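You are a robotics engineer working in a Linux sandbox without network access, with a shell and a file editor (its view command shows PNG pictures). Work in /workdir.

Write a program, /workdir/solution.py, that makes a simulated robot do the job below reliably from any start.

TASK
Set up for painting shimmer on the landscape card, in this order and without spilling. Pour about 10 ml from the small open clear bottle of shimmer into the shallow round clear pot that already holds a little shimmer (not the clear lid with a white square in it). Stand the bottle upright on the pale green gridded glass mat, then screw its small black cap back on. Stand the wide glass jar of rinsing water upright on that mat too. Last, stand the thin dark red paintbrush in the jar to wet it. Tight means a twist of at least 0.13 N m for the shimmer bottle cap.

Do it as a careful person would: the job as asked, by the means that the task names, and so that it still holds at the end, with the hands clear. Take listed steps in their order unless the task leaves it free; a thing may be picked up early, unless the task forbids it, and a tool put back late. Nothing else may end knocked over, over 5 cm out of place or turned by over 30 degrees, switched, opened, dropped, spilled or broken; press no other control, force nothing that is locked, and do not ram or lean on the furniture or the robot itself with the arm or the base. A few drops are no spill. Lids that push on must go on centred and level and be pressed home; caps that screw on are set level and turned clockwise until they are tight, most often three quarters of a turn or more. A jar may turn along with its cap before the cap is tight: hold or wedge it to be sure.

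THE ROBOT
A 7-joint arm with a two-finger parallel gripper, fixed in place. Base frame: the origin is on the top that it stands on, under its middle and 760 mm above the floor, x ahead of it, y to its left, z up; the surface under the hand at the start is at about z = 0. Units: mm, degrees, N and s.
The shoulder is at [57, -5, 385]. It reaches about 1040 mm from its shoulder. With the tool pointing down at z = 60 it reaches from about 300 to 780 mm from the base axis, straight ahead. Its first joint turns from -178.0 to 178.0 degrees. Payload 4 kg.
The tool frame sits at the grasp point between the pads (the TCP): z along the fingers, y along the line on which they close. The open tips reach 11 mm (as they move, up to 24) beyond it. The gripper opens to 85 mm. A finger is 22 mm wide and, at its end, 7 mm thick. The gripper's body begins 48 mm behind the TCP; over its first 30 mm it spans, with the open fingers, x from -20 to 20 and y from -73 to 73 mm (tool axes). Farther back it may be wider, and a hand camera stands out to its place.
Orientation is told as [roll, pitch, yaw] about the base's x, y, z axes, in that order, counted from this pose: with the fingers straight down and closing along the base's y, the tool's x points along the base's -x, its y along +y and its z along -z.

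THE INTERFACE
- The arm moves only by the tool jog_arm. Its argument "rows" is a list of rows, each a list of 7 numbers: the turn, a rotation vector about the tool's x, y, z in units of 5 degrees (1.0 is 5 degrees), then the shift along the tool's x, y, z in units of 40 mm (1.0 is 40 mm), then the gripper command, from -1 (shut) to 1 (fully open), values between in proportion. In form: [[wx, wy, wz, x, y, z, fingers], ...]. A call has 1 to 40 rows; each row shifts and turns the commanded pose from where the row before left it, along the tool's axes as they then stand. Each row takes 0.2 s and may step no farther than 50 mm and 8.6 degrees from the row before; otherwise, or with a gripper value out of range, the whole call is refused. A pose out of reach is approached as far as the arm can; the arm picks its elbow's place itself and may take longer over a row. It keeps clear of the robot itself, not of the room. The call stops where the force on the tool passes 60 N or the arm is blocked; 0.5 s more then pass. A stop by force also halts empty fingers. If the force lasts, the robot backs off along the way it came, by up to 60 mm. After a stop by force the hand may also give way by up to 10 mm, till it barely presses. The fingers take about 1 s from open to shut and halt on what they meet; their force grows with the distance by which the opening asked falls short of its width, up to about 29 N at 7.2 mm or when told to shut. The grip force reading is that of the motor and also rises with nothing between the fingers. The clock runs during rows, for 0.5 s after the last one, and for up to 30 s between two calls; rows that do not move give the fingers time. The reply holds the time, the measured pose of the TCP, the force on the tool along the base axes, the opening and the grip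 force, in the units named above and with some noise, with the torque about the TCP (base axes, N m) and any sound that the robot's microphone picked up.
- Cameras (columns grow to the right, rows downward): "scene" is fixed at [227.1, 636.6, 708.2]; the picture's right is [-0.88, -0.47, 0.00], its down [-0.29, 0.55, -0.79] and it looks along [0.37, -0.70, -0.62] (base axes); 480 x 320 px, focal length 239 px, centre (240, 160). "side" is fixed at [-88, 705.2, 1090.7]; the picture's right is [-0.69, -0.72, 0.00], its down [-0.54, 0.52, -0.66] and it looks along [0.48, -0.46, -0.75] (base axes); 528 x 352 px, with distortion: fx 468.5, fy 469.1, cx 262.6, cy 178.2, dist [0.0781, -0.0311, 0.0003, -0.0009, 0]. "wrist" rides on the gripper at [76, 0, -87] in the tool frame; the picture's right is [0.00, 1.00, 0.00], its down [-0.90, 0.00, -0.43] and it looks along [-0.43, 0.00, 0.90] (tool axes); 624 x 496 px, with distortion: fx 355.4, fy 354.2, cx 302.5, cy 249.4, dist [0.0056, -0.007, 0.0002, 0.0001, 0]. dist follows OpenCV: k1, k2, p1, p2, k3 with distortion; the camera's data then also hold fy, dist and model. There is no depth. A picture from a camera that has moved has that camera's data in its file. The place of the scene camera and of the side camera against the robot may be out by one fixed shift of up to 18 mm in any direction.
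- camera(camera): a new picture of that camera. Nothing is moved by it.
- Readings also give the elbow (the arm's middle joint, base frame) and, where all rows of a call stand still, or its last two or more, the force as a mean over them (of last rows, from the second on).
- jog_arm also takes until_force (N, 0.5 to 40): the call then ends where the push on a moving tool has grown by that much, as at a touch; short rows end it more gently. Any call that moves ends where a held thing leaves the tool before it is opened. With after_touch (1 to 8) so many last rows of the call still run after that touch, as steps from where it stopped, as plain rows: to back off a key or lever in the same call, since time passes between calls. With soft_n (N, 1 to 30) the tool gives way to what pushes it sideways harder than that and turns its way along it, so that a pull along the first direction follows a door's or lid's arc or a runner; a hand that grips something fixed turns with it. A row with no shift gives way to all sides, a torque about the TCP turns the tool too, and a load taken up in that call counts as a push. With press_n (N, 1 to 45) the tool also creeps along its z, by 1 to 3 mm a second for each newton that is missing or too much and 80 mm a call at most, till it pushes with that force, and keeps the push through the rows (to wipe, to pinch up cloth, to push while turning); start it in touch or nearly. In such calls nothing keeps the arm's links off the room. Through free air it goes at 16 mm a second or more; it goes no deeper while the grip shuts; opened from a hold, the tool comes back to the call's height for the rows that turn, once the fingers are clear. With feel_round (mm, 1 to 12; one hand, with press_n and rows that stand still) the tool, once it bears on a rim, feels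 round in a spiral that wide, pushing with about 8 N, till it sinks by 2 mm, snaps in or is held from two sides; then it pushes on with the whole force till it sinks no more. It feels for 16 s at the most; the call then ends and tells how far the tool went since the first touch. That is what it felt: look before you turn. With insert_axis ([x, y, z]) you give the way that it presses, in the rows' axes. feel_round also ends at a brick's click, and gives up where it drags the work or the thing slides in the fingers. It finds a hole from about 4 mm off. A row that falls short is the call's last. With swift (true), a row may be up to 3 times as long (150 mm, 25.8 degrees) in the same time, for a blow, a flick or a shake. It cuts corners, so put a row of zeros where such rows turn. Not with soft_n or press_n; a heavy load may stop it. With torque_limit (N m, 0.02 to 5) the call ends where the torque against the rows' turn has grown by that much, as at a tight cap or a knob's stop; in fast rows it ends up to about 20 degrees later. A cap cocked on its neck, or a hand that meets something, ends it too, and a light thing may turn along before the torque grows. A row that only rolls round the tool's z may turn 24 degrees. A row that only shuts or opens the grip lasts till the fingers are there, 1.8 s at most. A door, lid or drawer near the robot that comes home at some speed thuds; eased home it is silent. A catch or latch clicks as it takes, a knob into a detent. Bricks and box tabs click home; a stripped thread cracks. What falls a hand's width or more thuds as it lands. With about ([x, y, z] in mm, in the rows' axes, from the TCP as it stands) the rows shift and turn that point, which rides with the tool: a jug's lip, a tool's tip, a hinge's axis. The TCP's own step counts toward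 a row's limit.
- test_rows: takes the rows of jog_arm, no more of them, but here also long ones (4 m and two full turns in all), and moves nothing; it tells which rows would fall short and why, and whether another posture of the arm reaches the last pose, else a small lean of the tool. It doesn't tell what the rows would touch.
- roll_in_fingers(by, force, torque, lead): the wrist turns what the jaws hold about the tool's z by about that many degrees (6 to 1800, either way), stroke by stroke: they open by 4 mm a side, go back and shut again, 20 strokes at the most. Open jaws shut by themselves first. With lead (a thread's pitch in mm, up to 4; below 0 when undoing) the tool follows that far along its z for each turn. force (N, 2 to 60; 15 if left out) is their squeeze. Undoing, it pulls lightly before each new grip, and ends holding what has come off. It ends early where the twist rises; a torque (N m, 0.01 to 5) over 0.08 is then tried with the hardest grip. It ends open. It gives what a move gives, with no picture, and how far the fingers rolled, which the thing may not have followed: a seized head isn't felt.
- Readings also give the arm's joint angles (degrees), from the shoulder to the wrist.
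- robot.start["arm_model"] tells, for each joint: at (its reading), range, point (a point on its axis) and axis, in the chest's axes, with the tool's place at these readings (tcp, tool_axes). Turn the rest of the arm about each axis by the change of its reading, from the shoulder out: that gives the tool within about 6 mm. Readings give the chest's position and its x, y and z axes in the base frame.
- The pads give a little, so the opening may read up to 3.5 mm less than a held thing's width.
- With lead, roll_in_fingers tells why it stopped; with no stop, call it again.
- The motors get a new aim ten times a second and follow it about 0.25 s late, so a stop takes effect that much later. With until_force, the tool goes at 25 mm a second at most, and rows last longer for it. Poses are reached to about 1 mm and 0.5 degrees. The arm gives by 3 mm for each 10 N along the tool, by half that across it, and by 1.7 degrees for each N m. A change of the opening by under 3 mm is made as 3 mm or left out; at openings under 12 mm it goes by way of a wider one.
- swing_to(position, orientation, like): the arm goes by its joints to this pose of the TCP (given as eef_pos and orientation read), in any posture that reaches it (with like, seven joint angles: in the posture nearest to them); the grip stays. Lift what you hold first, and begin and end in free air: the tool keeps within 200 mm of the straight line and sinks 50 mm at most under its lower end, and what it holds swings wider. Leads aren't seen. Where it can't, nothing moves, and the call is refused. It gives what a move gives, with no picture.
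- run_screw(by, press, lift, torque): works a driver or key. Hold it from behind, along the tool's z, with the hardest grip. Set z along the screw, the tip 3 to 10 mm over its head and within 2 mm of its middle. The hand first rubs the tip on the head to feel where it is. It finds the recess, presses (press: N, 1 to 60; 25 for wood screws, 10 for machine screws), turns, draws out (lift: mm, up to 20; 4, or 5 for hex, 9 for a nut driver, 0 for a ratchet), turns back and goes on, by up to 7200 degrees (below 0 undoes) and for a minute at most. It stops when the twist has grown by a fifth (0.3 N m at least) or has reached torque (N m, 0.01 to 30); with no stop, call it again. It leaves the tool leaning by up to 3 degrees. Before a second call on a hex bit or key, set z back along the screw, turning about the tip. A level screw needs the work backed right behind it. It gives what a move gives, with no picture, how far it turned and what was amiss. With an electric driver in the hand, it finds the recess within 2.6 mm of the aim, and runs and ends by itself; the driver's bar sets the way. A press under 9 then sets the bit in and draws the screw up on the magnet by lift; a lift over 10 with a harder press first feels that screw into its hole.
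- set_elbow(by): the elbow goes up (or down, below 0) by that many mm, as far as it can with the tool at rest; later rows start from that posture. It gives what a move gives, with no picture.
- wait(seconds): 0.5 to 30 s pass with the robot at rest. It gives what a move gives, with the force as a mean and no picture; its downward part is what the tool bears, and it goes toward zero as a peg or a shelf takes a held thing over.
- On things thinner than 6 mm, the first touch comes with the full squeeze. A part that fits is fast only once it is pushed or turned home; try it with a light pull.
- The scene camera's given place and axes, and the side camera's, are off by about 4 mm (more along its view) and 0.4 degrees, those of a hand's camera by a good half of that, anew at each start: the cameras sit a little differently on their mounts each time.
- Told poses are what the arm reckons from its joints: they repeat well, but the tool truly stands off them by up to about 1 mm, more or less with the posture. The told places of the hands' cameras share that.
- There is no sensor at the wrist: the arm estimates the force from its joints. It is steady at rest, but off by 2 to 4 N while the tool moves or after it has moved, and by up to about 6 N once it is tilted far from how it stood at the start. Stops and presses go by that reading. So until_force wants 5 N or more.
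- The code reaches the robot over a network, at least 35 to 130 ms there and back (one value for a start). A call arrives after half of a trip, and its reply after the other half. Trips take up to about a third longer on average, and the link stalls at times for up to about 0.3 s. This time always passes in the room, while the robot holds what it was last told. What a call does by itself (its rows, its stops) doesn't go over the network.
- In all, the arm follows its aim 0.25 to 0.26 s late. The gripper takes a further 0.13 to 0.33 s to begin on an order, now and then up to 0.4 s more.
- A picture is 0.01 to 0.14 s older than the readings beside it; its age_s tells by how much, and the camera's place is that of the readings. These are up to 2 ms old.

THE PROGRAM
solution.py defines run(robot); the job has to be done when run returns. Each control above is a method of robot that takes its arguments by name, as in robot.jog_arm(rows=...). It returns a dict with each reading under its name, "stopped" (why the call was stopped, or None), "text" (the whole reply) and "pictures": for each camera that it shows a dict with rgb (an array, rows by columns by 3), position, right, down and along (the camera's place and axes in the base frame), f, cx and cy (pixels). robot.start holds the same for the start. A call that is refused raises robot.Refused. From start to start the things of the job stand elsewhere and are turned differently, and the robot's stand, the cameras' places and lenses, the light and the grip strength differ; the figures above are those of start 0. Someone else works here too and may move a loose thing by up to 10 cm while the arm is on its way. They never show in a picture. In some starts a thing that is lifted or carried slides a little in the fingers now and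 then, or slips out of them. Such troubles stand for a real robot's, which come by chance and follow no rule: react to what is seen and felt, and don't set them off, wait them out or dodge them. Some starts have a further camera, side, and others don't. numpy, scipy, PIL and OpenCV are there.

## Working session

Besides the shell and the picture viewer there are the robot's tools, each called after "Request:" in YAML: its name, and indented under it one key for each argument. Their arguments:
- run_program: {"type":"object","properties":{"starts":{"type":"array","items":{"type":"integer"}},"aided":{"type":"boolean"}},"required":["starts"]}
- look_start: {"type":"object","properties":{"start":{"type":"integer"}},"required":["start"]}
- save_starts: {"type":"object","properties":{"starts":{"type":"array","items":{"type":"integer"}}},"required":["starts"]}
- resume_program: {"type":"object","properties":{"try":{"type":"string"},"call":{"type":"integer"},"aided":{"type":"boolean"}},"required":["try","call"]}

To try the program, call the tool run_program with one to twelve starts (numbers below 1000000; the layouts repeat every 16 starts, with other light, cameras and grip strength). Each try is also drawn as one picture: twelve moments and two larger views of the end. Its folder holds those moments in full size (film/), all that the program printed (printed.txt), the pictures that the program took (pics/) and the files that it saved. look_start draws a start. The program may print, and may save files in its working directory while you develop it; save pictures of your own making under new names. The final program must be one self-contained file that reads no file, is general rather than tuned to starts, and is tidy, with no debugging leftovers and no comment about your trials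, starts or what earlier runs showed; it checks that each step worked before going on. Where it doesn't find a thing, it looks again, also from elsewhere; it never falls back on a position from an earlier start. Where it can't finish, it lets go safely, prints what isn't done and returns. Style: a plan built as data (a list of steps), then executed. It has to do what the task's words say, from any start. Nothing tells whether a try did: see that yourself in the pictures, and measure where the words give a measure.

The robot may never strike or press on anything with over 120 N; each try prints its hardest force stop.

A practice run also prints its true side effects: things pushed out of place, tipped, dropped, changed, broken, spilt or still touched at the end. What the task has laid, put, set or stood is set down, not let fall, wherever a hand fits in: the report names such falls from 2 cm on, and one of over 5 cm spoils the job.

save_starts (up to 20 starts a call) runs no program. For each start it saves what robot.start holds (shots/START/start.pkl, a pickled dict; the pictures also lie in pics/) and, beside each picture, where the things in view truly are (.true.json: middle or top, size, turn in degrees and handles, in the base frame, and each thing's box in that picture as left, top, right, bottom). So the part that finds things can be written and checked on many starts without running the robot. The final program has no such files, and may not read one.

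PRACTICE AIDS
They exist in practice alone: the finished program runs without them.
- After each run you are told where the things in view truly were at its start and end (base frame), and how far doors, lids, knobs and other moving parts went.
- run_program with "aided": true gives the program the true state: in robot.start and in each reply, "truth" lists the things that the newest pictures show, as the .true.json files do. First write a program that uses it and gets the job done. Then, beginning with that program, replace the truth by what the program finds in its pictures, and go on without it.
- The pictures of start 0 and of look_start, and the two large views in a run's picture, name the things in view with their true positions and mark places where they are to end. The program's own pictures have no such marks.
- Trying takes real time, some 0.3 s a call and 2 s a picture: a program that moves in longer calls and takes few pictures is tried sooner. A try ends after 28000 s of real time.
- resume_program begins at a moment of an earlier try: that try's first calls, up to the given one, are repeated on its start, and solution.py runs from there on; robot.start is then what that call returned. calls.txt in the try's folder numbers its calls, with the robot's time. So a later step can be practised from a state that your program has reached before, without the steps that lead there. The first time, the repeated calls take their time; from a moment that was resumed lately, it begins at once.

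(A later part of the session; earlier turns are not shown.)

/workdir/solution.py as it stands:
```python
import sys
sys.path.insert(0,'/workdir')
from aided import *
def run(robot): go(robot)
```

```bash
cd /workdir && cp tmp/final.py solution.py && cp tmp/final.py old/final_059.py && rm -rf old/src_059 && cp -r src old/src_059 && python -c "import solution; print('ok')" && grep -n "open(\|pickle\|truth\|DEBUG\|note(" solution.py; sed -n 1,400p solution.py
```

```text
ok
import contextlib
import functools
import itertools
from dataclasses import dataclass

import cv2
import numpy as np
from scipy import ndimage, optimize
from scipy.spatial.transform import Rotation


# ---------------------------------------------------------------- geometry

UP = np.array([0.0, 0.0, 1.0])
FINGERS_DOWN = np.diag([-1.0, 1.0, -1.0])


class Trouble(Exception):
    """A step cannot be finished."""


class Setback(Trouble):
    """Something went amiss that a fresh attempt at the step may mend."""


def unit(v):
    return v / np.linalg.norm(v, axis=-1, keepdims=True)


def turn(vector):
    """Rotation matrix of a rotation vector in degrees."""
    return Rotation.from_rotvec(vector, degrees=True).as_matrix()


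def along(heading):
    """Level unit vector(s) of a heading in degrees."""
    a = np.radians(heading)
    return np.stack([np.cos(a), np.sin(a), np.zeros_like(a)], -1)


def heading_of(v):
    return np.degrees(np.arctan2(v[1], v[0]))


def wrap(angle):
    return (angle + 180.0) % 360.0 - 180.0


def at_height(point, z):
    return np.array([point[0], point[1], z], float)


def apart(a, b):
    """Level distance between points."""
    return np.linalg.norm(np.asarray(a)[..., :2] - np.asarray(b)[..., :2], axis=-1)


def frame(origin, axes=np.eye(3)):
    pose = np.eye(4)
    pose[:3, :3], pose[:3, 3] = axes, origin
    return pose


def shifted(pose, shift):
    return frame(pose[:3, 3] + shift, pose[:3, :3])


def backed(pose, distance):
    """The pose drawn back along the fingers."""
    return shifted(pose, -distance * pose[:3, 2])


def raised(pose, z):
    """The pose lifted to at least this height."""
    return shifted(pose, max(0.0, z - pose[2, 3]) * UP)


def placed(pose, points):
    return np.asarray(points) @ pose[:3, :3].T + pose[:3, 3]


def hand_pose(point, heading, lean=0.0):
    """Fingers lean from straight down towards the heading; the camera is on the heading's side."""
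    ahead, a = along(heading), np.radians(lean)
    z = ahead * np.sin(a) - UP * np.cos(a)
    x = ahead * np.cos(a) + UP * np.sin(a)
    return frame(point, np.column_stack([x, np.cross(z, x), z]))


def change(start, stop):
    """The shift, and the rotation vector in degrees, from one pose to another."""
    spin = Rotation.from_matrix(stop[:3, :3] @ start[:3, :3].T).as_rotvec(degrees=True)
    return np.array([stop[:3, 3] - start[:3, 3], spin])


def between(start, stop, parts):
    """The pose(s) so far along from one pose to another."""
    shift, spin = change(start, stop)
    parts = np.asarray(parts)[..., None]
    poses = np.zeros(parts.shape[:-1] + (4, 4)) + np.eye(4)
    poses[..., :3, :3], poses[..., :3, 3] = turn(parts * spin) @ start[:3, :3], start[:3, 3] + parts * shift
    return poses


def route(start, stops, step=40.0, swivel=8.0):
    """Evenly spaced poses from start (left out) through the stops."""
    legs = []
    for begin, end in zip([start, *stops], stops):
        distance, angle = np.linalg.norm(change(begin, end), axis=1)
        count = max(1, int(np.ceil(max(distance / step, angle / swivel))))
        legs.append(between(begin, end, np.arange(1, count + 1) / count))
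    return np.concatenate(legs)


def fingertip(gap):
    """How far the tips reach beyond the TCP at this opening."""
    return float(np.interp(gap, [0, 20, 37, 60, 72, 85], [24, 24, 22.5, 19, 16, 11]))


def hand_boxes(gap):
    """The hand as boxes (x, y and z ranges) in the tool frame; the first four are the fingers."""
    tip, half = fingertip(gap), gap / 2
    boxes = [[(-11, 11), sorted((s * half, s * (half + 13))), (tip - 38, tip)] for s in (-1, 1)]
    boxes += [[(-16, 16), sorted((s * half, s * (half + 31))), (tip - 62, tip - 38)] for s in (-1, 1)]
    wide = 61 + 0.15 * gap
    return np.array(boxes + [
        [(-20, 20), (-wide, wide), (-100, -48)],
        [(-36, 36), (-36, 36), (-320, -100)],
        [(-57, -33), (-17, 17), (-123, -85)],
        [(36, 98), (-15, 15), (-125, -84)],
        [(35, 81), (-48, 48), (-169, -139)],
    ], float)


@functools.lru_cache(maxsize=None)
def hand_points(gap):
    """Points on the surface of the hand, in the tool frame."""
    points = []
    for box in hand_boxes(gap):
        spacing = 7 if box[2, 1] > -80 else 16
        ticks = [np.linspace(lo, hi, int((hi - lo) // spacing) + 2) for lo, hi in box]
        grid = np.stack(np.meshgrid(*ticks), -1).reshape(-1, 3)
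        points.append(grid[((grid == box[:, 0]) | (grid == box[:, 1])).any(1)])
    return np.concatenate(points)


# ---------------------------------------------------------------- the arm

JOINT_STIFFNESS, LINK_RADIUS, CEILING = 1e6, 55.0, 510.0
MAST_BEARING = 112.0


class Chain:
    """Kinematics for many postures at once. Like the arm, it follows a path with the least joint motion."""

    def __init__(self, start):
        model = start["arm_model"]
        chest = frame(start["chest position"], np.array(start["chest axes"]).T)
        self.zero = np.array(model["at"])
        self.limits = np.array(model["range"])
        self.limits[0, 1] = MAST_BEARING
        self.points = placed(chest, model["point"])
        self.axes = unit(np.array(model["axis"]) @ chest[:3, :3].T)
        self.tool = chest @ frame(model["tcp"], np.array(model["tool_axes"]).T)
        self.foot = at_height(self.points[0], 0.0)
        self.lane, self.blocks = None, []

    def headroom(self, points):
        """Room above these points. Off the lane that leads from the robot to its work, a lamp may hang low."""
        if self.lane is None:
            return np.full(points.shape[:-1], np.inf)
        nearest = self.foot + np.clip((points - self.foot) @ self.lane / (self.lane @ self.lane), 0, 1)[..., None] * self.lane
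        return CEILING + 2 * np.maximum(380 - apart(points, nearest), 0) - points[..., 2]

    def forward(self, q):
        """Tool axes, TCP, and each joint's point and axis."""
        angles = np.radians(q - self.zero)
        spin, shift = np.tile(np.eye(3), (len(q), 1, 1)), np.zeros((len(q), 3))
        points, axes = [], []
        for point, axis, a in zip(self.points, self.axes, angles.T[:, :, None, None]):
            points.append(spin @ point + shift)
            axes.append(spin @ axis)
            cross = np.cross(np.eye(3), axis)
            spin = spin @ (np.eye(3) + np.sin(a) * cross + (1 - np.cos(a)) * (cross @ cross))
            shift = points[-1] - spin @ point
        return spin @ self.tool[:3, :3], spin @ self.tool[:3, 3] + shift, np.stack(points, 1), np.stack(axes, 1)

    def step(self, q, goal):
        """One Newton step towards the goal: new postures, the miss before it in mm, and the joints' points."""
        spin, tcp, points, axes = self.forward(q)
        twist = Rotation.from_matrix(goal[:3, :3] @ spin.transpose(0, 2, 1)).as_rotvec()
        error = np.hstack([goal[:3, 3] - tcp, 300 * twist])
        jac = np.concatenate([np.cross(axes, tcp[:, None] - points), 300 * axes], 2)
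        move = jac @ np.linalg.solve(jac.transpose(0, 2, 1) @ jac + 25 * np.eye(6), error[..., None])
        move = np.degrees(move[..., 0])
        move *= np.minimum(1, 30 / (np.abs(move).max(1, keepdims=True) + 1e-9))
        return q + move, np.linalg.norm(error, axis=1), points

    def give(self, q):
        """The shift and the rotation vector (degrees) by which the tool yields to a newton from below."""
        _, tcp, points, axes = self.forward(q[None])
        levers = np.cross(axes[0], tcp[0] - points[0])
        angles = levers[:, 2] / JOINT_STIFFNESS
        return np.array([angles @ levers, np.degrees(angles @ axes[0])])

    def room(self, q, points):
        """Degrees to spare before a joint's end, the mast, a singular or blocked posture, or a forearm too low or high."""
        ends = (np.minimum(q - self.limits[:, 0], self.limits[:, 1] - q) * [1, 1, 1, 2.5, 1, 1, 1]).min(1)
        bearing = heading_of((points[:, 5] - self.foot).T)
        mast = np.minimum(MAST_BEARING - bearing, q[:, 1] - np.interp(q[:, 0], [60, 88], [2, 11]))
        forearm = np.linspace(points[:, 3], points[:, 5], 4)
        height = np.minimum(points[:, 3, 2] - 230, self.headroom(forearm).min(0) - LINK_RADIUS + 30)
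        blocks = (np.abs(q - block)[:, :4].max(1) - 4 for block in self.blocks)
        return np.min([ends, mast, np.abs(q[:, 5]) - 12, q[:, 3] - 10, height / 4, *blocks], 0)

    def postures(self, pose):
        """Postures that reach the pose, with the elbow swung to either side and the wrist either way round."""
        bearing = heading_of(pose[:3, 3] - self.foot)
        q = np.array([[bearing + 0.42 * swing, 35 + 0.3 * abs(swing), swing, 85, 0, 60, 0]
                      for swing in np.arange(-105.0, 106.0, 15.0)])
        spin, _, _, axes = self.forward(q)
        forearm, want = -axes[:, 4], pose[:3, 2]
        hinge = np.cross(forearm, want)
        q[:, 4] += np.degrees(np.arctan2((np.cross(axes[:, 5], hinge) * axes[:, 4]).sum(1), (axes[:, 5] * hinge).sum(1)))
        q[:, 5] = np.degrees(np.arccos(np.clip(forearm @ want, -1, 1)))
        spin, _, _, axes = self.forward(q)
        have, want = spin[:, :, 0], pose[:3, 0]
        q[:, 6] += np.degrees(np.arctan2((np.cross(have, want) * axes[:, 6]).sum(1), have @ want))
        for _ in range(14):
            q, miss, _ = self.step(q, pose)
        q = q[miss < 1]
        return wrap(np.vstack([q, q * [1, 1, 1, 1, 1, -1, 1] + [0, 0, 0, 0, 180, 0, 180]]))

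    def follow(self, q, path, need=0.0):
        """Where each posture ends up along the path, and the least room that it has on the way."""
        q, room = np.array(q, float), np.full(len(q), np.inf)
        for goal in path:
            live = room > need
            if not live.any():
                break
            near, _, _ = self.step(q[live], goal)
            near, miss, points = self.step(near, goal)
            smooth = (miss < 15) & (np.abs(near - q[live]).max(1) < 30)
            room[live] = np.minimum(room[live], np.where(smooth, self.room(near, points), -90))
            q[live] = near
        return q, room


class Arm:
    """The robot's controls, in terms of tool poses in the base frame. Rows count from `aim`, the commanded pose."""

    def __init__(self, robot):
        self.robot = robot
        self.reading = robot.start
        self.chain = Chain(robot.start)
        self.opening = robot.start["finger_gap"]
        self.aim, self.bearing_down = self.pose, 0.0

    @property
    def pose(self):
        axes = Rotation.from_euler("xyz", self.reading["orientation"], degrees=True).as_matrix()
        return frame(self.reading["eef_pos"], axes @ FINGERS_DOWN)

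    @property
    def joints(self):
        return np.array(self.reading["joint angles"])

    @property
    def gap(self):
        return self.reading["finger_gap"]

    @property
    def fingers(self):
        return float(np.clip(self.opening / 42.5 - 1, -1, 1))

    def rows(self, path):
        rows, last = [], self.aim
        for pose in path:
            shift, spin = change(last, pose) @ last[:3, :3]
            rows.append([*(spin / 5).tolist(), *(shift / 40).tolist(), self.fingers])
            last = pose
        return rows

    def manages(self, stops):
        """Whether the robot itself reckons that it gets through these poses."""
        return "fall short" not in self.robot.test_rows(rows=self.rows(route(self.aim, stops, 200, 45)))["text"]

    def jog(self, path, **options):
        """Runs a path; gives the reason if it was stopped."""
        for first in range(0, len(path), 40):
            part = path[first:first + 40]
            self.reading = self.robot.jog_arm(rows=self.rows(part), **options)
            arrived = not self.reading["stopped"] and self.off(part[-1])[0] < 4 and self.off(part[-1])[1] < 3
            self.aim = between(part[-1], self.pose, 0.25) if arrived else self.pose
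            if not arrived:
                break
        if "blocked" in (self.reading["stopped"] or ""):
            self.chain.blocks.append(self.joints)
        return self.reading["stopped"]

    def off(self, pose):
        """Distance and angle from the tool to a pose."""
        return np.linalg.norm(change(self.pose, pose), axis=1)

    def move(self, *stops, step=40.0, swivel=8.0):
        """Moves through free air and checks that the tool arrived."""
        stopped = self.jog(route(self.aim, stops, step, swivel))
        distance, angle = self.off(stops[-1])
        if stopped or distance > 6 or angle > 4:
            raise Setback(f"the arm did not get through ({stopped or 'out of reach'})")

    def feel(self, pose, beyond, step=3.0):
        """Goes slowly down to a pose where a touch is due, and at most this far beyond; tells whether it met something.

        The force reading wavers, so an early touch counts only if a firmer push gets no farther.
        """
        end = shifted(pose, -beyond * UP)
        while self.jog(route(self.aim, [end], step), until_force=6):
            height = self.pose[2, 3]
            if height > pose[2, 3] + 2.5:
                self.jog(route(self.aim, [end], 1.5), until_force=10)
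            if self.pose[2, 3] > height - 2:
                return True
        return False

    def press(self, force, twist=0.0, rate=6.0):
        """Bears down with a force, making up for the arm's sideways give, and then twists clockwise."""
        shift, spin = (self.bearing_down - force) * self.chain.give(self.joints) * [1, 1, 0] @ self.pose[:3, :3]
        fingers, strokes = self.fingers, int(np.ceil(twist / rate))
        rows = 2 * [[*(spin / 10).tolist(), *(shift / 80).tolist(), fingers]] + 4 * [[0, 0, 0, 0, 0, 0, fingers]]
        rows += strokes * [[0, 0, twist / max(strokes, 1) / 5, 0, 0, 0, fingers]]
        self.reading = self.robot.jog_arm(rows=rows, press_n=force)
        self.aim, self.bearing_down = self.pose, force

    def ease(self):
        """Takes the weight off after a press."""
        self.press(1)
        self.bearing_down = 0.0

    def wind_up(self):
        """Turns the hand anticlockwise as far as the wrist allows."""
        spare = self.chain.limits[6, 1] - 8 - self.joints[6]
        self.move(*(self.aim @ frame(np.zeros(3), turn(-spare * part * UP)) for part in (1 / 3, 2 / 3, 1)))

    def swing(self, pose, posture):
        """Changes to another posture; tells whether the robot found a way."""
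        angles = Rotation.from_matrix(pose[:3, :3] @ FINGERS_DOWN).as_euler("xyz", degrees=True)
        try:
            self.reading = self.robot.swing_to(position=pose[:3, 3].tolist(), orientation=angles.tolist(),
                                               like=posture.tolist())
        except self.robot.Refused:
            return False
        arrived = not self.reading["stopped"] and self.off(pose)[0] < 4
        self.aim = between(pose, self.pose, 0.5) if arrived else self.pose
        return arrived

    def grip(self, opening):
        self.opening = opening
        self.jog([self.aim])

    def wait(self, seconds):
        self.reading = self.robot.wait(seconds=seconds)


# ---------------------------------------------------------------- pictures

MAT_SIDE, MAT_TOP = 356.0, 5.0
LENS = np.array([76.0, 0.0, -87.0])
LENS_TILT = 25.4


def lattice(centre, half, cell, z=0.0):
    """A level square grid of points; rows run along y and columns along x."""
    ticks = cell * np.arange(-round(half / cell), round(half / cell) + 1)
    x, y = np.meshgrid(centre[0] + ticks, centre[1] + ticks)
    return np.dstack([x, y, np.full_like(x, z)])


def blurred(image, sigma):
    return cv2.GaussianBlur(np.asarray(image, np.float32), (0, 0), sigma)


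def disc(radius):
    return cv2.getStructuringElement(cv2.MORPH_ELLIPSE, (2 * round(radius) + 1,) * 2)


class Shot:
    """A picture with its camera. `tones` holds log brightness, green over red, and green over blue."""

    def __init__(self, picture, tool=None, gap=None):
        self.rgb = np.ascontiguousarray(picture["rgb"])
        self.told = frame(picture["position"], np.column_stack([picture[k] for k in ("right", "down", "along")]))
        if tool is not None:
            self.told[:3, 3] = placed(tool, LENS)
        self.camera, self.tool = self.told, tool
        self.focal = np.array([picture["f"], picture.get("fy", picture["f"])])
        self.middle = np.array([picture["cx"], picture["cy"]])
        self.dist = np.array(picture.get("dist", np.zeros(5)), float)
        red, green, blue = np.log(self.rgb.astype(np.float32) + 6).transpose(2, 0, 1)
        self.tones = np.dstack([(red + green + blue) / 3, green - red, green - blue])
```

Request:
run_program:
  starts: [400000,400017,400034,400051,400068,400085,400102,400119,400136,400153,400170,400187]

```text
start 400000: the program ran to its end; ended at 578 s after 335 calls; force stops 0; side effects: none; picture: runs/059_start400000/film.png
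truly, at the start (base frame, mm): shimmer bottle middle [727.0, 102.0, 37.0], turned 4.0 degrees; clear shimmer pot middle [464.0, 205.0, 15.0], turned 30.0 degrees; glass craft mat middle [370.0, 111.0, 3.0], turned -45.0 degrees; rinsing jar middle [632.0, 446.0, 37.0], turned -133.0 degrees; fine red paintbrush middle [279.0, 144.0, 7.0], turned 4.0 degrees; peach pastel lid middle [289.0, 407.0, 12.0], turned 58.0 degrees; ochre pastel lid middle [229.0, 338.0, 12.0], turned 41.0 degrees; peach pastel pan middle [289.0, 407.0, 7.0], turned 58.0 degrees; ochre pastel pan middle [229.0, 338.0, 7.0], turned 41.0 degrees; blue paintbrush middle [355.0, 455.0, 9.0], turned -45.0 degrees; white brush tray middle [371.0, 470.0, 7.0], turned -45.0 degrees; yellow paintbrush middle [382.0, 481.0, 8.0], turned -45.0 degrees; sealed leaf stamp pack middle [508.0, 565.0, 390.0], turned -45.0 degrees; empty cellophane sleeve middle [101.0, 312.0, 1.0], its own corners [[31.0, 278.0, 0.0], [104.0, 234.0, 1.0], [171.0, 346.0, 2.0], [98.0, 389.0, 2.0]], 100% lying open; blank card middle [116.0, 506.0, 0.0], turned 43.0 degrees; black ink pad lid middle [237.0, 591.0, 14.0], turned -42.0 degrees
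truly, at the end (base frame, mm): shimmer bottle middle [386.0, 245.0, 42.0], turned -41.0 degrees; clear shimmer pot middle [464.0, 205.0, 15.0], turned 30.0 degrees; glass craft mat middle [370.0, 111.0, 3.0], turned -45.0 degrees; rinsing jar middle [411.0, -28.0, 42.0], turned -92.0 degrees; fine red paintbrush middle [421.0, -51.0, 78.0], turned 115.0 degrees; landscape card middle [415.0, 78.0, 7.0], turned -91.0 degrees; cloud stencil pack middle [527.0, -72.0, 4.0], turned -36.0 degrees; red rubber stamp strip middle [545.0, -82.0, 2.0], turned -54.0 degrees; shimmer bottle cap middle [386.0, 245.0, 75.0], turned -143.0 degrees; navy card middle [608.0, -268.0, 0.0], turned 41.0 degrees; clear pot lid middle [649.0, 37.0, 5.0], turned -179.0 degrees; small glaze swatch middle [650.0, 34.0, 3.0], turned -16.0 degrees
Done: look over the desk.
11.4 ml have left the bottle.
Done: pour about 10 ml of shimmer into the pot.
Done: stand the bottle on the mat.
Done: set the cap on the bottle.
Done: screw the cap tight.
Done: stand the jar on the mat.
Done: stand the brush in the jar.

start 400017: the program ran to its end; ended at 470 s after 304 calls; force stops 0; side effects: none; picture: runs/059_start400017/film.png
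truly, at the start (base frame, mm): shimmer bottle middle [549.0, 626.0, 37.0], turned -102.0 degrees; clear shimmer pot middle [468.0, 452.0, 15.0], turned 110.0 degrees; glass craft mat middle [333.0, 390.0, 3.0], turned 0.0 degrees; rinsing jar middle [285.0, 735.0, 37.0], turned 109.0 degrees; fine red paintbrush middle [211.0, 419.0, 7.0], turned 65.0 degrees; landscape card middle [388.0, 398.0, 7.0], turned -46.0 degrees; cloud stencil pack middle [574.0, 372.0, 4.0], turned 9.0 degrees; red rubber stamp strip middle [594.0, 377.0, 2.0], turned -9.0 degrees; shimmer bottle cap middle [450.0, 130.0, 7.0], turned 0.0 degrees; white mixing cup middle [365.0, 625.0, 20.0], turned 0.0 degrees; clear pot lid middle [583.0, 535.0, 5.0], turned -134.0 degrees; small glaze swatch middle [586.0, 534.0, 3.0], turned 28.0 degrees
truly, at the end (base frame, mm): shimmer bottle middle [376.0, 256.0, 42.0], turned 48.0 degrees; clear shimmer pot middle [468.0, 452.0, 15.0], turned 110.0 degrees; glass craft mat middle [333.0, 390.0, 3.0], turned 0.0 degrees; rinsing jar middle [320.0, 513.0, 42.0], turned 108.0 degrees; fine red paintbrush middle [333.0, 535.0, 78.0], turned -118.0 degrees; ochre pastel lid middle [73.0, 451.0, 12.0], turned 86.0 degrees; ochre pastel pan middle [73.0, 451.0, 7.0], turned 86.0 degrees; landscape card middle [388.0, 398.0, 7.0], turned -46.0 degrees; peach pastel lid middle [67.0, 542.0, 12.0], turned 103.0 degrees; shimmer bottle cap middle [376.0, 256.0, 75.0], turned -134.0 degrees; peach pastel pan middle [67.0, 542.0, 7.0], turned 103.0 degrees; white mixing cup middle [365.0, 625.0, 20.0], turned 0.0 degrees; blue paintbrush middle [80.0, 623.0, 9.0], turned 0.0 degrees; white brush tray middle [80.0, 645.0, 7.0], turned 0.0 degrees;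 yellow paintbrush middle [80.0, 660.0, 8.0], turned 0.0 degrees; empty cellophane sleeve middle [1.0, 342.0, 1.0], its own corners [[-24.0, 269.0, 0.0], [58.0, 289.0, 1.0], [26.0, 415.0, 2.0], [-56.0, 395.0, 2.0]], 100% lying open
Done: look over the desk.
9.1 ml have left the bottle.
Done: pour about 10 ml of shimmer into the pot.
Done: stand the bottle on the mat.
Done: set the cap on the bottle.
Done: screw the cap tight.
Done: stand the jar on the mat.
Done: stand the brush in the jar.

start 400034: the program ran to its end; ended at 589 s after 353 calls; force stops 0; side effects: none; picture: runs/059_start400034/film.png
truly, at the start (base frame, mm): shimmer bottle middle [594.0, 583.0, 37.0], turned 79.0 degrees; clear shimmer pot middle [299.0, 437.0, 15.0], turned 49.0 degrees; glass craft mat middle [383.0, 290.0, 3.0], turned 0.0 degrees; rinsing jar middle [307.0, 658.0, 37.0], turned 72.0 degrees; fine red paintbrush middle [318.0, 165.0, 7.0], turned 170.0 degrees; white mixing cup middle [415.0, 525.0, 20.0], turned 0.0 degrees; peach pastel lid middle [117.0, 442.0, 12.0], turned 103.0 degrees; ochre pastel lid middle [123.0, 351.0, 12.0], turned 86.0 degrees; sealed leaf stamp pack middle [160.0, 708.0, 390.0], turned 0.0 degrees; peach pastel pan middle [117.0, 442.0, 7.0], turned 103.0 degrees; ochre pastel pan middle [123.0, 351.0, 7.0], turned 86.0 degrees; landscape card middle [438.0, 298.0, 7.0], turned -46.0 degrees; blue paintbrush middle [130.0, 523.0, 9.0], turned 0.0 degrees; white brush tray middle [130.0, 545.0, 7.0], turned 0.0 degrees; yellow paintbrush middle [130.0, 560.0, 8.0], turned 0.0 degrees; brush pot middle [190.0, 665.0, 48.0], turned 0.0 degrees
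truly, at the end (base frame, mm): shimmer bottle middle [290.0, 349.0, 42.0], turned 38.0 degrees; clear shimmer pot middle [299.0, 437.0, 15.0], turned 49.0 degrees; glass craft mat middle [383.0, 290.0, 3.0], turned 0.0 degrees; rinsing jar middle [493.0, 406.0, 42.0], turned 33.0 degrees; fine red paintbrush middle [518.0, 411.0, 78.0], turned -168.0 degrees; shimmer bottle cap middle [290.0, 349.0, 75.0], turned 111.0 degrees; landscape card middle [438.0, 298.0, 7.0], turned -46.0 degrees; cloud stencil pack middle [624.0, 272.0, 4.0], turned 9.0 degrees; white mixing cup middle [415.0, 525.0, 20.0], turned 0.0 degrees; red rubber stamp strip middle [644.0, 277.0, 2.0], turned -9.0 degrees; clear pot lid middle [633.0, 435.0, 5.0], turned -134.0 degrees; small glaze swatch middle [636.0, 434.0, 3.0], turned 28.0 degrees; ochre pastel lid middle [123.0, 351.0, 12.0], turned 86.0 degrees; with love foam sticker middle [420.0, 645.0, 1.0], turned 3.0 degrees; ochre pastel pan middle [123.0, 351.0, 7.0], turned 86.0 degrees; peach pastel lid middle [117.0, 442.0, 12.0], turned 103.0 degrees
Done: look over the desk.
9.8 ml have left the bottle.
Done: pour about 10 ml of shimmer into the pot.
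Done: stand the bottle on the mat.
Setback: the shimmer bottle is not to be seen in its place.
Done: set the cap on the bottle.
Done: screw the cap tight.
Done: stand the jar on the mat.
Done: stand the brush in the jar.

start 400051: the program ran to its end; ended at 630 s after 438 calls; force stops 0; side effects: none; picture: runs/059_start400051/film.png
truly, at the start (base frame, mm): shimmer bottle middle [489.0, 568.0, 37.0], turned 20.0 degrees; clear shimmer pot middle [508.0, 458.0, 15.0], turned 103.0 degrees; glass craft mat middle [383.0, 340.0, 3.0], turned 0.0 degrees; rinsing jar middle [306.0, 740.0, 37.0], turned 71.0 degrees; fine red paintbrush middle [292.0, 410.0, 7.0], turned -85.0 degrees; ochre pastel lid middle [123.0, 401.0, 12.0], turned 86.0 degrees; peach pastel lid middle [117.0, 492.0, 12.0], turned 103.0 degrees; ochre pastel pan middle [123.0, 401.0, 7.0], turned 86.0 degrees; peach pastel pan middle [117.0, 492.0, 7.0], turned 103.0 degrees; blue paintbrush middle [130.0, 573.0, 9.0], turned 0.0 degrees; white brush tray middle [130.0, 595.0, 7.0], turned 0.0 degrees; yellow paintbrush middle [130.0, 610.0, 8.0], turned 0.0 degrees; sealed leaf stamp pack middle [160.0, 758.0, 390.0], turned 0.0 degrees; empty cellophane sleeve middle [51.0, 292.0, 1.0], its own corners [[26.0, 219.0, 0.0], [108.0, 239.0, 1.0], [76.0, 365.0, 2.0], [-6.0, 345.0, 2.0]], 100% lying open; blank card middle [-75.0, 440.0, 0.0], turned 88.0 degrees; black ink pad lid middle [-50.0, 585.0, 14.0], turned 3.0 degrees
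truly, at the end (base frame, mm): shimmer bottle middle [423.0, 467.0, 42.0], turned -75.0 degrees; clear shimmer pot middle [508.0, 458.0, 15.0], turned 103.0 degrees; glass craft mat middle [383.0, 340.0, 3.0], turned 0.0 degrees; rinsing jar middle [357.0, 271.0, 42.0], turned 69.0 degrees; fine red paintbrush middle [375.0, 253.0, 78.0], turned 133.0 degrees; ochre pastel lid middle [123.0, 401.0, 12.0], turned 86.0 degrees; ochre pastel pan middle [123.0, 401.0, 7.0], turned 86.0 degrees; peach pastel lid middle [117.0, 492.0, 12.0], turned 103.0 degrees; peach pastel pan middle [117.0, 492.0, 7.0], turned 103.0 degrees; shimmer bottle cap middle [423.0, 467.0, 75.0], turned -101.0 degrees; blue paintbrush middle [130.0, 573.0, 9.0], turned 0.0 degrees; empty cellophane sleeve middle [51.0, 292.0, 1.0], its own corners [[26.0, 219.0, 0.0], [108.0, 239.0, 1.0], [76.0, 365.0, 2.0], [-6.0, 345.0, 2.0]], 100% lying open; landscape card middle [438.0, 348.0, 7.0], turned -46.0 degrees; white brush tray middle [130.0, 595.0, 7.0], turned 0.0 degrees; yellow paintbrush middle [130.0, 610.0, 8.0], turned 0.0 degrees; white mixing cup middle [415.0, 575.0, 20.0], turned 0.0 degrees
Done: look over the desk.
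Setback: the bottle has slid in the fingers.
10.5 ml have left the bottle.
Done: pour about 10 ml of shimmer into the pot.
Done: stand the bottle on the mat.
Done: set the cap on the bottle.
Done: screw the cap tight.
Done: stand the jar on the mat.
Setback: the arm did not get through (stopped in row 4: the held thing left the tool; the commanded pose is now the measured one).
Done: stand the brush in the jar.

start 400068: the program ran to its end; ended at 690 s after 452 calls; force stops 0; side effects: none; picture: runs/059_start400068/film.png
truly, at the start (base frame, mm): shimmer bottle middle [578.0, 170.0, 37.0], turned 7.0 degrees; clear shimmer pot middle [379.0, 509.0, 15.0], turned -153.0 degrees; glass craft mat middle [290.0, 467.0, 3.0], turned -90.0 degrees; rinsing jar middle [574.0, 527.0, 37.0], turned -142.0 degrees; fine red paintbrush middle [317.0, 598.0, 7.0], turned 176.0 degrees; shimmer bottle cap middle [30.0, 350.0, 7.0], turned -90.0 degrees; landscape card middle [298.0, 412.0, 7.0], turned -136.0 degrees; cloud stencil pack middle [272.0, 226.0, 4.0], turned -81.0 degrees; red rubber stamp strip middle [277.0, 206.0, 2.0], turned -99.0 degrees
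truly, at the end (base frame, mm): shimmer bottle middle [427.0, 431.0, 42.0], turned -76.0 degrees; clear shimmer pot middle [379.0, 509.0, 15.0], turned -153.0 degrees; glass craft mat middle [290.0, 467.0, 3.0], turned -90.0 degrees; rinsing jar middle [221.0, 493.0, 42.0], turned -142.0 degrees; fine red paintbrush middle [197.0, 504.0, 81.0], turned 161.0 degrees; cloud stencil pack middle [272.0, 226.0, 4.0], turned -81.0 degrees; red rubber stamp strip middle [277.0, 206.0, 2.0], turned -99.0 degrees; shimmer bottle cap middle [427.0, 431.0, 75.0], turned 146.0 degrees; small glaze swatch middle [434.0, 214.0, 3.0], turned -62.0 degrees; clear pot lid middle [435.0, 217.0, 5.0], turned 136.0 degrees; landscape card middle [298.0, 412.0, 7.0], turned -136.0 degrees; navy card middle [190.0, 30.0, 0.0], turned -4.0 degrees
Done: look over the desk.
10.1 ml have left the bottle.
Done: pour about 10 ml of shimmer into the pot.
Done: stand the bottle on the mat.
Done: set the cap on the bottle.
Done: screw the cap tight.
Done: stand the jar on the mat.
Could not stand the brush in the jar: the red paintbrush is not in sight.
Not done: stand the brush in the jar

start 400085: the program ran to its end; ended at 574 s after 334 calls; force stops 0; side effects: none; picture: runs/059_start400085/film.png
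truly, at the start (base frame, mm): shimmer bottle middle [619.0, 683.0, 37.0], turned -116.0 degrees; clear shimmer pot middle [190.0, 441.0, 15.0], turned -158.0 degrees; glass craft mat middle [283.0, 390.0, 3.0], turned 0.0 degrees; rinsing jar middle [209.0, 777.0, 37.0], turned -61.0 degrees; fine red paintbrush middle [235.0, 261.0, 7.0], turned -147.0 degrees; landscape card middle [338.0, 398.0, 7.0], turned -46.0 degrees; cloud stencil pack middle [524.0, 372.0, 4.0], turned 9.0 degrees; red rubber stamp strip middle [544.0, 377.0, 2.0], turned -9.0 degrees; clear pot lid middle [533.0, 535.0, 5.0], turned -134.0 degrees; small glaze swatch middle [536.0, 534.0, 3.0], turned 28.0 degrees; white mixing cup middle [315.0, 625.0, 20.0], turned 0.0 degrees; shimmer bottle cap middle [400.0, 130.0, 7.0], turned 0.0 degrees
truly, at the end (base frame, mm): shimmer bottle middle [301.0, 518.0, 42.0], turned 167.0 degrees; clear shimmer pot middle [190.0, 441.0, 15.0], turned -158.0 degrees; glass craft mat middle [283.0, 390.0, 3.0], turned 0.0 degrees; rinsing jar middle [148.0, 522.0, 42.0], turned -21.0 degrees; fine red paintbrush middle [123.0, 528.0, 78.0], turned -9.0 degrees; ochre pastel lid middle [23.0, 451.0, 12.0], turned 86.0 degrees; ochre pastel pan middle [23.0, 451.0, 7.0], turned 86.0 degrees; peach pastel lid middle [17.0, 542.0, 12.0], turned 103.0 degrees; shimmer bottle cap middle [301.0, 518.0, 75.0], turned -131.0 degrees; peach pastel pan middle [17.0, 542.0, 7.0], turned 103.0 degrees; empty cellophane sleeve middle [-49.0, 342.0, 1.0], its own corners [[-74.0, 269.0, 0.0], [8.0, 289.0, 1.0], [-24.0, 415.0, 2.0], [-106.0, 395.0, 2.0]], 100% lying open; blue paintbrush middle [30.0, 623.0, 9.0], turned 0.0 degrees; white brush tray middle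 [30.0, 645.0, 7.0], turned 0.0 degrees; yellow paintbrush middle [30.0, 660.0, 8.0], turned 0.0 degrees; landscape card middle [338.0, 398.0, 7.0], turned -46.0 degrees; white mixing cup middle [315.0, 625.0, 20.0], turned 0.0 degrees
Done: look over the desk.
Setback: the bottle has slid in the fingers.
8.8 ml have left the bottle.
Done: pour about 10 ml of shimmer into the pot.
Done: stand the bottle on the mat.
Done: set the cap on the bottle.
Done: screw the cap tight.
Done: stand the jar on the mat.
Setback: the red paintbrush is not firmly in the fingers.
Done: stand the brush in the jar.

start 400102: the program ran to its end; ended at 566 s after 310 calls; force stops 0; side effects: none; picture: runs/059_start400102/film.png
truly, at the start (base frame, mm): shimmer bottle middle [501.0, 650.0, 37.0], turned -39.0 degrees; clear shimmer pot middle [125.0, 370.0, 15.0], turned 118.0 degrees; glass craft mat middle [233.0, 340.0, 3.0], turned 0.0 degrees; rinsing jar middle [151.0, 718.0, 37.0], turned 82.0 degrees; fine red paintbrush middle [277.0, 243.0, 7.0], turned -22.0 degrees; landscape card middle [288.0, 348.0, 7.0], turned -46.0 degrees; cloud stencil pack middle [474.0, 322.0, 4.0], turned 9.0 degrees; red rubber stamp strip middle [494.0, 327.0, 2.0], turned -9.0 degrees; clear pot lid middle [483.0, 485.0, 5.0], turned -134.0 degrees; small glaze swatch middle [486.0, 484.0, 3.0], turned 28.0 degrees; white mixing cup middle [265.0, 575.0, 20.0], turned 0.0 degrees; shimmer bottle cap middle [350.0, 80.0, 7.0], turned 0.0 degrees
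truly, at the end (base frame, mm): shimmer bottle middle [145.0, 471.0, 42.0], turned 3.0 degrees; clear shimmer pot middle [125.0, 370.0, 15.0], turned 118.0 degrees; glass craft mat middle [233.0, 340.0, 3.0], turned 0.0 degrees; rinsing jar middle [342.0, 455.0, 42.0], turned 42.0 degrees; fine red paintbrush middle [368.0, 455.0, 78.0], turned 176.0 degrees; shimmer bottle cap middle [145.0, 471.0, 75.0], turned -23.0 degrees; white mixing cup middle [265.0, 575.0, 20.0], turned 0.0 degrees; with love foam sticker middle [270.0, 695.0, 1.0], turned 3.0 degrees; brush pot middle [40.0, 715.0, 48.0], turned 0.0 degrees; blue paintbrush middle [-20.0, 573.0, 9.0], turned 0.0 degrees; white brush tray middle [-20.0, 595.0, 7.0], turned 0.0 degrees; get well foam sticker middle [270.0, 725.0, 1.0], turned 3.0 degrees; sticker backing sheet middle [270.0, 725.0, 0.0], turned 3.0 degrees; yellow paintbrush middle [-20.0, 610.0, 8.0], turned 0.0 degrees; landscape card middle [288.0, 348.0, 7.0], turned -46.0 degrees; good luck foam sticker middle [270.0, 755.0, 1.0], turned 3.0 degrees
Done: look over the desk.
9.0 ml have left the bottle.
Done: pour about 10 ml of shimmer into the pot.
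Done: stand the bottle on the mat.
Done: set the cap on the bottle.
Done: screw the cap tight.
Done: stand the jar on the mat.
Done: stand the brush in the jar.

start 400119: the program ran to its end; ended at 503 s after 347 calls; force stops 0; side effects: none; picture: runs/059_start400119/film.png
truly, at the start (base frame, mm): shimmer bottle middle [298.0, 684.0, 37.0], turned 168.0 degrees; clear shimmer pot middle [520.0, 266.0, 15.0], turned -47.0 degrees; glass craft mat middle [383.0, 390.0, 3.0], turned 0.0 degrees; rinsing jar middle [293.0, 769.0, 37.0], turned -80.0 degrees; fine red paintbrush middle [310.0, 337.0, 7.0], turned -83.0 degrees; landscape card middle [438.0, 398.0, 7.0], turned -46.0 degrees; cloud stencil pack middle [624.0, 372.0, 4.0], turned 9.0 degrees; shimmer bottle cap middle [500.0, 130.0, 7.0], turned 0.0 degrees; red rubber stamp strip middle [644.0, 377.0, 2.0], turned -9.0 degrees; white mixing cup middle [415.0, 625.0, 20.0], turned 0.0 degrees; clear pot lid middle [633.0, 535.0, 5.0], turned -134.0 degrees; small glaze swatch middle [636.0, 534.0, 3.0], turned 28.0 degrees
truly, at the end (base frame, mm): shimmer bottle middle [428.0, 278.0, 42.0], turned 19.0 degrees; clear shimmer pot middle [520.0, 266.0, 15.0], turned -47.0 degrees; glass craft mat middle [383.0, 390.0, 3.0], turned 0.0 degrees; rinsing jar middle [292.0, 506.0, 42.0], turned -42.0 degrees; fine red paintbrush middle [278.0, 527.0, 78.0], turned -55.0 degrees; shimmer bottle cap middle [428.0, 278.0, 75.0], turned -73.0 degrees; ochre pastel lid middle [123.0, 451.0, 12.0], turned 86.0 degrees; ochre pastel pan middle [123.0, 451.0, 7.0], turned 86.0 degrees; landscape card middle [438.0, 398.0, 7.0], turned -46.0 degrees; peach pastel lid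 middle [117.0, 542.0, 12.0], turned 103.0 degrees; peach pastel pan middle [117.0, 542.0, 7.0], turned 103.0 degrees; empty cellophane sleeve middle [51.0, 342.0, 1.0], its own corners [[26.0, 269.0, 0.0], [108.0, 289.0, 1.0], [76.0, 415.0, 2.0], [-6.0, 395.0, 2.0]], 100% lying open; white mixing cup middle [415.0, 625.0, 20.0], turned 0.0 degrees; blue paintbrush middle [130.0, 623.0, 9.0], turned 0.0 degrees; white brush tray middle [130.0, 645.0, 7.0], turned 0.0 degrees; yellow paintbrush middle [130.0, 660.0, 8.0], turned 0.0 degrees
Done: look over the desk.
Setback: the bottle has slid in the fingers.
11.0 ml have left the bottle.
Done: pour about 10 ml of shimmer into the pot.
Done: stand the bottle on the mat.
Done: set the cap on the bottle.
Done: screw the cap tight.
Done: stand the jar on the mat.
Done: stand the brush in the jar.

start 400136: the program ran to its end; ended at 572 s after 325 calls; force stops 0; side effects: none; picture: runs/059_start400136/film.png
truly, at the start (base frame, mm): shimmer bottle middle [520.0, 579.0, 37.0], turned 93.0 degrees; clear shimmer pot middle [193.0, 440.0, 15.0], turned -108.0 degrees; glass craft mat middle [283.0, 290.0, 3.0], turned 0.0 degrees; rinsing jar middle [223.0, 561.0, 37.0], turned 84.0 degrees; fine red paintbrush middle [252.0, 176.0, 7.0], turned -143.0 degrees; white mixing cup middle [315.0, 525.0, 20.0], turned 0.0 degrees; sealed leaf stamp pack middle [60.0, 708.0, 390.0], turned 0.0 degrees; landscape card middle [338.0, 298.0, 7.0], turned -46.0 degrees; peach pastel lid middle [17.0, 442.0, 12.0], turned 103.0 degrees; ochre pastel lid middle [23.0, 351.0, 12.0], turned 86.0 degrees; peach pastel pan middle [17.0, 442.0, 7.0], turned 103.0 degrees; blue paintbrush middle [30.0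, 523.0, 9.0], turned 0.0 degrees; ochre pastel pan middle [23.0, 351.0, 7.0], turned 86.0 degrees; with love foam sticker middle [320.0, 645.0, 1.0], turned 3.0 degrees; brush pot middle [90.0, 665.0, 48.0], turned 0.0 degrees; white brush tray middle [30.0, 545.0, 7.0], turned 0.0 degrees
truly, at the end (base frame, mm): shimmer bottle middle [270.0, 397.0, 42.0], turned -5.0 degrees; clear shimmer pot middle [193.0, 440.0, 15.0], turned -108.0 degrees; glass craft mat middle [283.0, 290.0, 3.0], turned 0.0 degrees; rinsing jar middle [405.0, 411.0, 42.0], turned 84.0 degrees; fine red paintbrush middle [429.0, 421.0, 78.0], turned -160.0 degrees; shimmer bottle cap middle [270.0, 397.0, 75.0], turned 172.0 degrees; landscape card middle [338.0, 298.0, 7.0], turned -46.0 degrees; white mixing cup middle [315.0, 525.0, 20.0], turned 0.0 degrees; cloud stencil pack middle [524.0, 272.0, 4.0], turned 9.0 degrees; red rubber stamp strip middle [544.0, 277.0, 2.0], turned -9.0 degrees; clear pot lid middle [533.0, 435.0, 5.0], turned -134.0 degrees; small glaze swatch middle [536.0, 434.0, 3.0], turned 28.0 degrees; with love foam sticker middle [320.0, 645.0, 1.0], turned 3.0 degrees; ochre pastel lid middle [23.0, 351.0, 12.0], turned 86.0 degrees; ochre pastel pan middle [23.0, 351.0, 7.0], turned 86.0 degrees; small bead dish middle [430.0, 665.0, 12.0], turned 0.0 degrees
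Done: look over the desk.
10.7 ml have left the bottle.
Done: pour about 10 ml of shimmer into the pot.
Done: stand the bottle on the mat.
Done: set the cap on the bottle.
Done: screw the cap tight.
Done: stand the jar on the mat.
Done: stand the brush in the jar.

start 400153: the program ran to its end; ended at 549 s after 337 calls; force stops 0; side effects: none; picture: runs/059_start400153/film.png
truly, at the start (base frame, mm): shimmer bottle middle [342.0, 511.0, 37.0], turned 94.0 degrees; clear shimmer pot middle [520.0, 210.0, 15.0], turned -48.0 degrees; glass craft mat middle [383.0, 290.0, 3.0], turned 0.0 degrees; rinsing jar middle [337.0, 646.0, 37.0], turned 95.0 degrees; fine red paintbrush middle [295.0, 243.0, 7.0], turned 47.0 degrees; sealed leaf stamp pack middle [160.0, 708.0, 390.0], turned 0.0 degrees; peach pastel lid middle [117.0, 442.0, 12.0], turned 103.0 degrees; peach pastel pan middle [117.0, 442.0, 7.0], turned 103.0 degrees; blue paintbrush middle [130.0, 523.0, 9.0], turned 0.0 degrees; black ink pad lid middle [-50.0, 535.0, 14.0], turned 3.0 degrees; ochre pastel lid middle [123.0, 351.0, 12.0], turned 86.0 degrees; yellow paintbrush middle [130.0, 560.0, 8.0], turned 0.0 degrees; white brush tray middle [130.0, 545.0, 7.0], turned 0.0 degrees; ochre pastel pan middle [123.0, 351.0, 7.0], turned 86.0 degrees; black ink pad middle [-50.0, 535.0, 8.0], turned 3.0 degrees; blank card middle [-75.0, 390.0, 0.0], turned 88.0 degrees
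truly, at the end (base frame, mm): shimmer bottle middle [432.0, 178.0, 42.0], turned -91.0 degrees; clear shimmer pot middle [520.0, 210.0, 15.0], turned -48.0 degrees; glass craft mat middle [383.0, 290.0, 3.0], turned 0.0 degrees; rinsing jar middle [283.0, 406.0, 42.0], turned 95.0 degrees; fine red paintbrush middle [270.0, 428.0, 78.0], turned -59.0 degrees; ochre pastel lid middle [123.0, 351.0, 12.0], turned 86.0 degrees; peach pastel lid middle [117.0, 442.0, 12.0], turned 103.0 degrees; ochre pastel pan middle [123.0, 351.0, 7.0], turned 86.0 degrees; peach pastel pan middle [117.0, 442.0, 7.0], turned 103.0 degrees; blue paintbrush middle [130.0, 523.0, 9.0], turned 0.0 degrees; white brush tray middle [130.0, 545.0, 7.0], turned 0.0 degrees; yellow paintbrush middle [130.0, 560.0, 8.0], turned 0.0 degrees; empty cellophane sleeve middle [51.0, 242.0, 1.0], its own corners [[26.0, 169.0, 0.0], [108.0, 189.0, 1.0], [76.0, 315.0, 2.0], [-6.0, 295.0, 2.0]], 100% lying open; sealed leaf stamp pack middle [160.0, 708.0, 390.0], turned 0.0 degrees; white mixing cup middle [415.0, 525.0, 20.0], turned 0.0 degrees; brush pot middle [190.0, 665.0, 48.0], turned 0.0 degrees
Done: look over the desk.
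11.8 ml have left the bottle.
Done: pour about 10 ml of shimmer into the pot.
Done: stand the bottle on the mat.
Done: set the cap on the bottle.
Done: screw the cap tight.
Done: stand the jar on the mat.
Done: stand the brush in the jar.

start 400170: the program ran to its end; ended at 571 s after 350 calls; force stops 0; side effects: none; picture: runs/059_start400170/film.png
truly, at the start (base frame, mm): shimmer bottle middle [678.0, 511.0, 37.0], turned 167.0 degrees; clear shimmer pot middle [432.0, 184.0, 15.0], turned 109.0 degrees; glass craft mat middle [333.0, 290.0, 3.0], turned 0.0 degrees; rinsing jar middle [270.0, 643.0, 37.0], turned -34.0 degrees; fine red paintbrush middle [290.0, 159.0, 7.0], turned 18.0 degrees; sealed leaf stamp pack middle [110.0, 708.0, 390.0], turned 0.0 degrees; ochre pastel lid middle [73.0, 351.0, 12.0], turned 86.0 degrees; peach pastel lid middle [67.0, 442.0, 12.0], turned 103.0 degrees; ochre pastel pan middle [73.0, 351.0, 7.0], turned 86.0 degrees; peach pastel pan middle [67.0, 442.0, 7.0], turned 103.0 degrees; blue paintbrush middle [80.0, 523.0, 9.0], turned 0.0 degrees; landscape card middle [388.0, 298.0, 7.0], turned -46.0 degrees; white mixing cup middle [365.0, 525.0, 20.0], turned 0.0 degrees; white brush tray middle [80.0, 545.0, 7.0], turned 0.0 degrees; yellow paintbrush middle [80.0, 560.0, 8.0], turned 0.0 degrees
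truly, at the end (base frame, mm): shimmer bottle middle [463.0, 364.0, 42.0], turned -80.0 degrees; clear shimmer pot middle [432.0, 184.0, 15.0], turned 109.0 degrees; glass craft mat middle [333.0, 290.0, 3.0], turned 0.0 degrees; rinsing jar middle [270.0, 407.0, 42.0], turned -34.0 degrees; fine red paintbrush middle [295.0, 411.0, 78.0], turned -177.0 degrees; shimmer bottle cap middle [463.0, 364.0, 75.0], turned -129.0 degrees; landscape card middle [388.0, 298.0, 7.0], turned -46.0 degrees; ochre pastel lid middle [73.0, 351.0, 12.0], turned 86.0 degrees; white mixing cup middle [365.0, 525.0, 20.0], turned 0.0 degrees; ochre pastel pan middle [73.0, 351.0, 7.0], turned 86.0 degrees; peach pastel lid middle [67.0, 442.0, 12.0], turned 103.0 degrees; peach pastel pan middle [67.0, 442.0, 7.0], turned 103.0 degrees; cloud stencil pack middle [574.0, 272.0, 4.0], turned 9.0 degrees; blue paintbrush middle [80.0, 523.0, 9.0], turned 0.0 degrees; empty cellophane sleeve middle [1.0, 242.0, 1.0], its own corners [[-24.0, 169.0, 0.0], [58.0, 189.0, 1.0], [26.0, 315.0, 2.0], [-56.0, 295.0, 2.0]], 100% lying open; red rubber stamp strip middle [594.0, 277.0, 2.0], turned -9.0 degrees
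truly, parts that move: heat tool switch slides from 0 (shut) to 12 (open) mm: 0 at the start, 0 to 0 on the way, 0 at the end
Done: look over the desk.
9.5 ml have left the bottle.
Done: pour about 10 ml of shimmer into the pot.
Done: stand the bottle on the mat.
Done: set the cap on the bottle.
Done: screw the cap tight.
Done: stand the jar on the mat.
Done: stand the brush in the jar.

start 400187: the program ran to its end; ended at 656 s after 401 calls; force stops 0; side effects: none; picture: runs/059_start400187/film.png
truly, at the start (base frame, mm): shimmer bottle middle [475.0, 560.0, 37.0], turned 8.0 degrees; clear shimmer pot middle [143.0, 409.0, 15.0], turned 157.0 degrees; glass craft mat middle [283.0, 290.0, 3.0], turned 0.0 degrees; rinsing jar middle [214.0, 607.0, 37.0], turned -158.0 degrees; fine red paintbrush middle [226.0, 191.0, 7.0], turned 148.0 degrees; sealed leaf stamp pack middle [60.0, 708.0, 390.0], turned 0.0 degrees; peach pastel lid middle [17.0, 442.0, 12.0], turned 103.0 degrees; peach pastel pan middle [17.0, 442.0, 7.0], turned 103.0 degrees; blue paintbrush middle [30.0, 523.0, 9.0], turned 0.0 degrees; ochre pastel lid middle [23.0, 351.0, 12.0], turned 86.0 degrees; white brush tray middle [30.0, 545.0, 7.0], turned 0.0 degrees; yellow paintbrush middle [30.0, 560.0, 8.0], turned 0.0 degrees; ochre pastel pan middle [23.0, 351.0, 7.0], turned 86.0 degrees; white mixing cup middle [315.0, 525.0, 20.0], turned 0.0 degrees; brush pot middle [90.0, 665.0, 48.0], turned 0.0 degrees; landscape card middle [338.0, 298.0, 7.0], turned -46.0 degrees
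truly, at the end (base frame, mm): shimmer bottle middle [228.0, 398.0, 42.0], turned -118.0 degrees; clear shimmer pot middle [143.0, 409.0, 15.0], turned 157.0 degrees; glass craft mat middle [283.0, 290.0, 3.0], turned 0.0 degrees; rinsing jar middle [392.0, 407.0, 42.0], turned -157.0 degrees; fine red paintbrush middle [416.0, 416.0, 78.0], turned -158.0 degrees; shimmer bottle cap middle [228.0, 398.0, 75.0], turned -3.0 degrees; landscape card middle [338.0, 298.0, 7.0], turned -46.0 degrees; cloud stencil pack middle [524.0, 272.0, 4.0], turned 9.0 degrees; red rubber stamp strip middle [544.0, 277.0, 2.0], turned -9.0 degrees; clear pot lid middle [533.0, 435.0, 5.0], turned -134.0 degrees; white mixing cup middle [315.0, 525.0, 20.0], turned 0.0 degrees; small glaze swatch middle [536.0, 434.0, 3.0], turned 28.0 degrees; with love foam sticker middle [320.0, 645.0, 1.0], turned 3.0 degrees; ochre pastel lid middle [23.0, 351.0, 12.0], turned 86.0 degrees; ochre pastel pan middle [23.0, 351.0, 7.0], turned 86.0 degrees; small bead dish middle [430.0, 665.0, 12.0], turned 0.0 degrees
Done: look over the desk.
10.6 ml have left the bottle.
Done: pour about 10 ml of shimmer into the pot.
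Done: stand the bottle on the mat.
Done: set the cap on the bottle.
Done: screw the cap tight.
Done: stand the jar on the mat.
Done: stand the brush in the jar.
```

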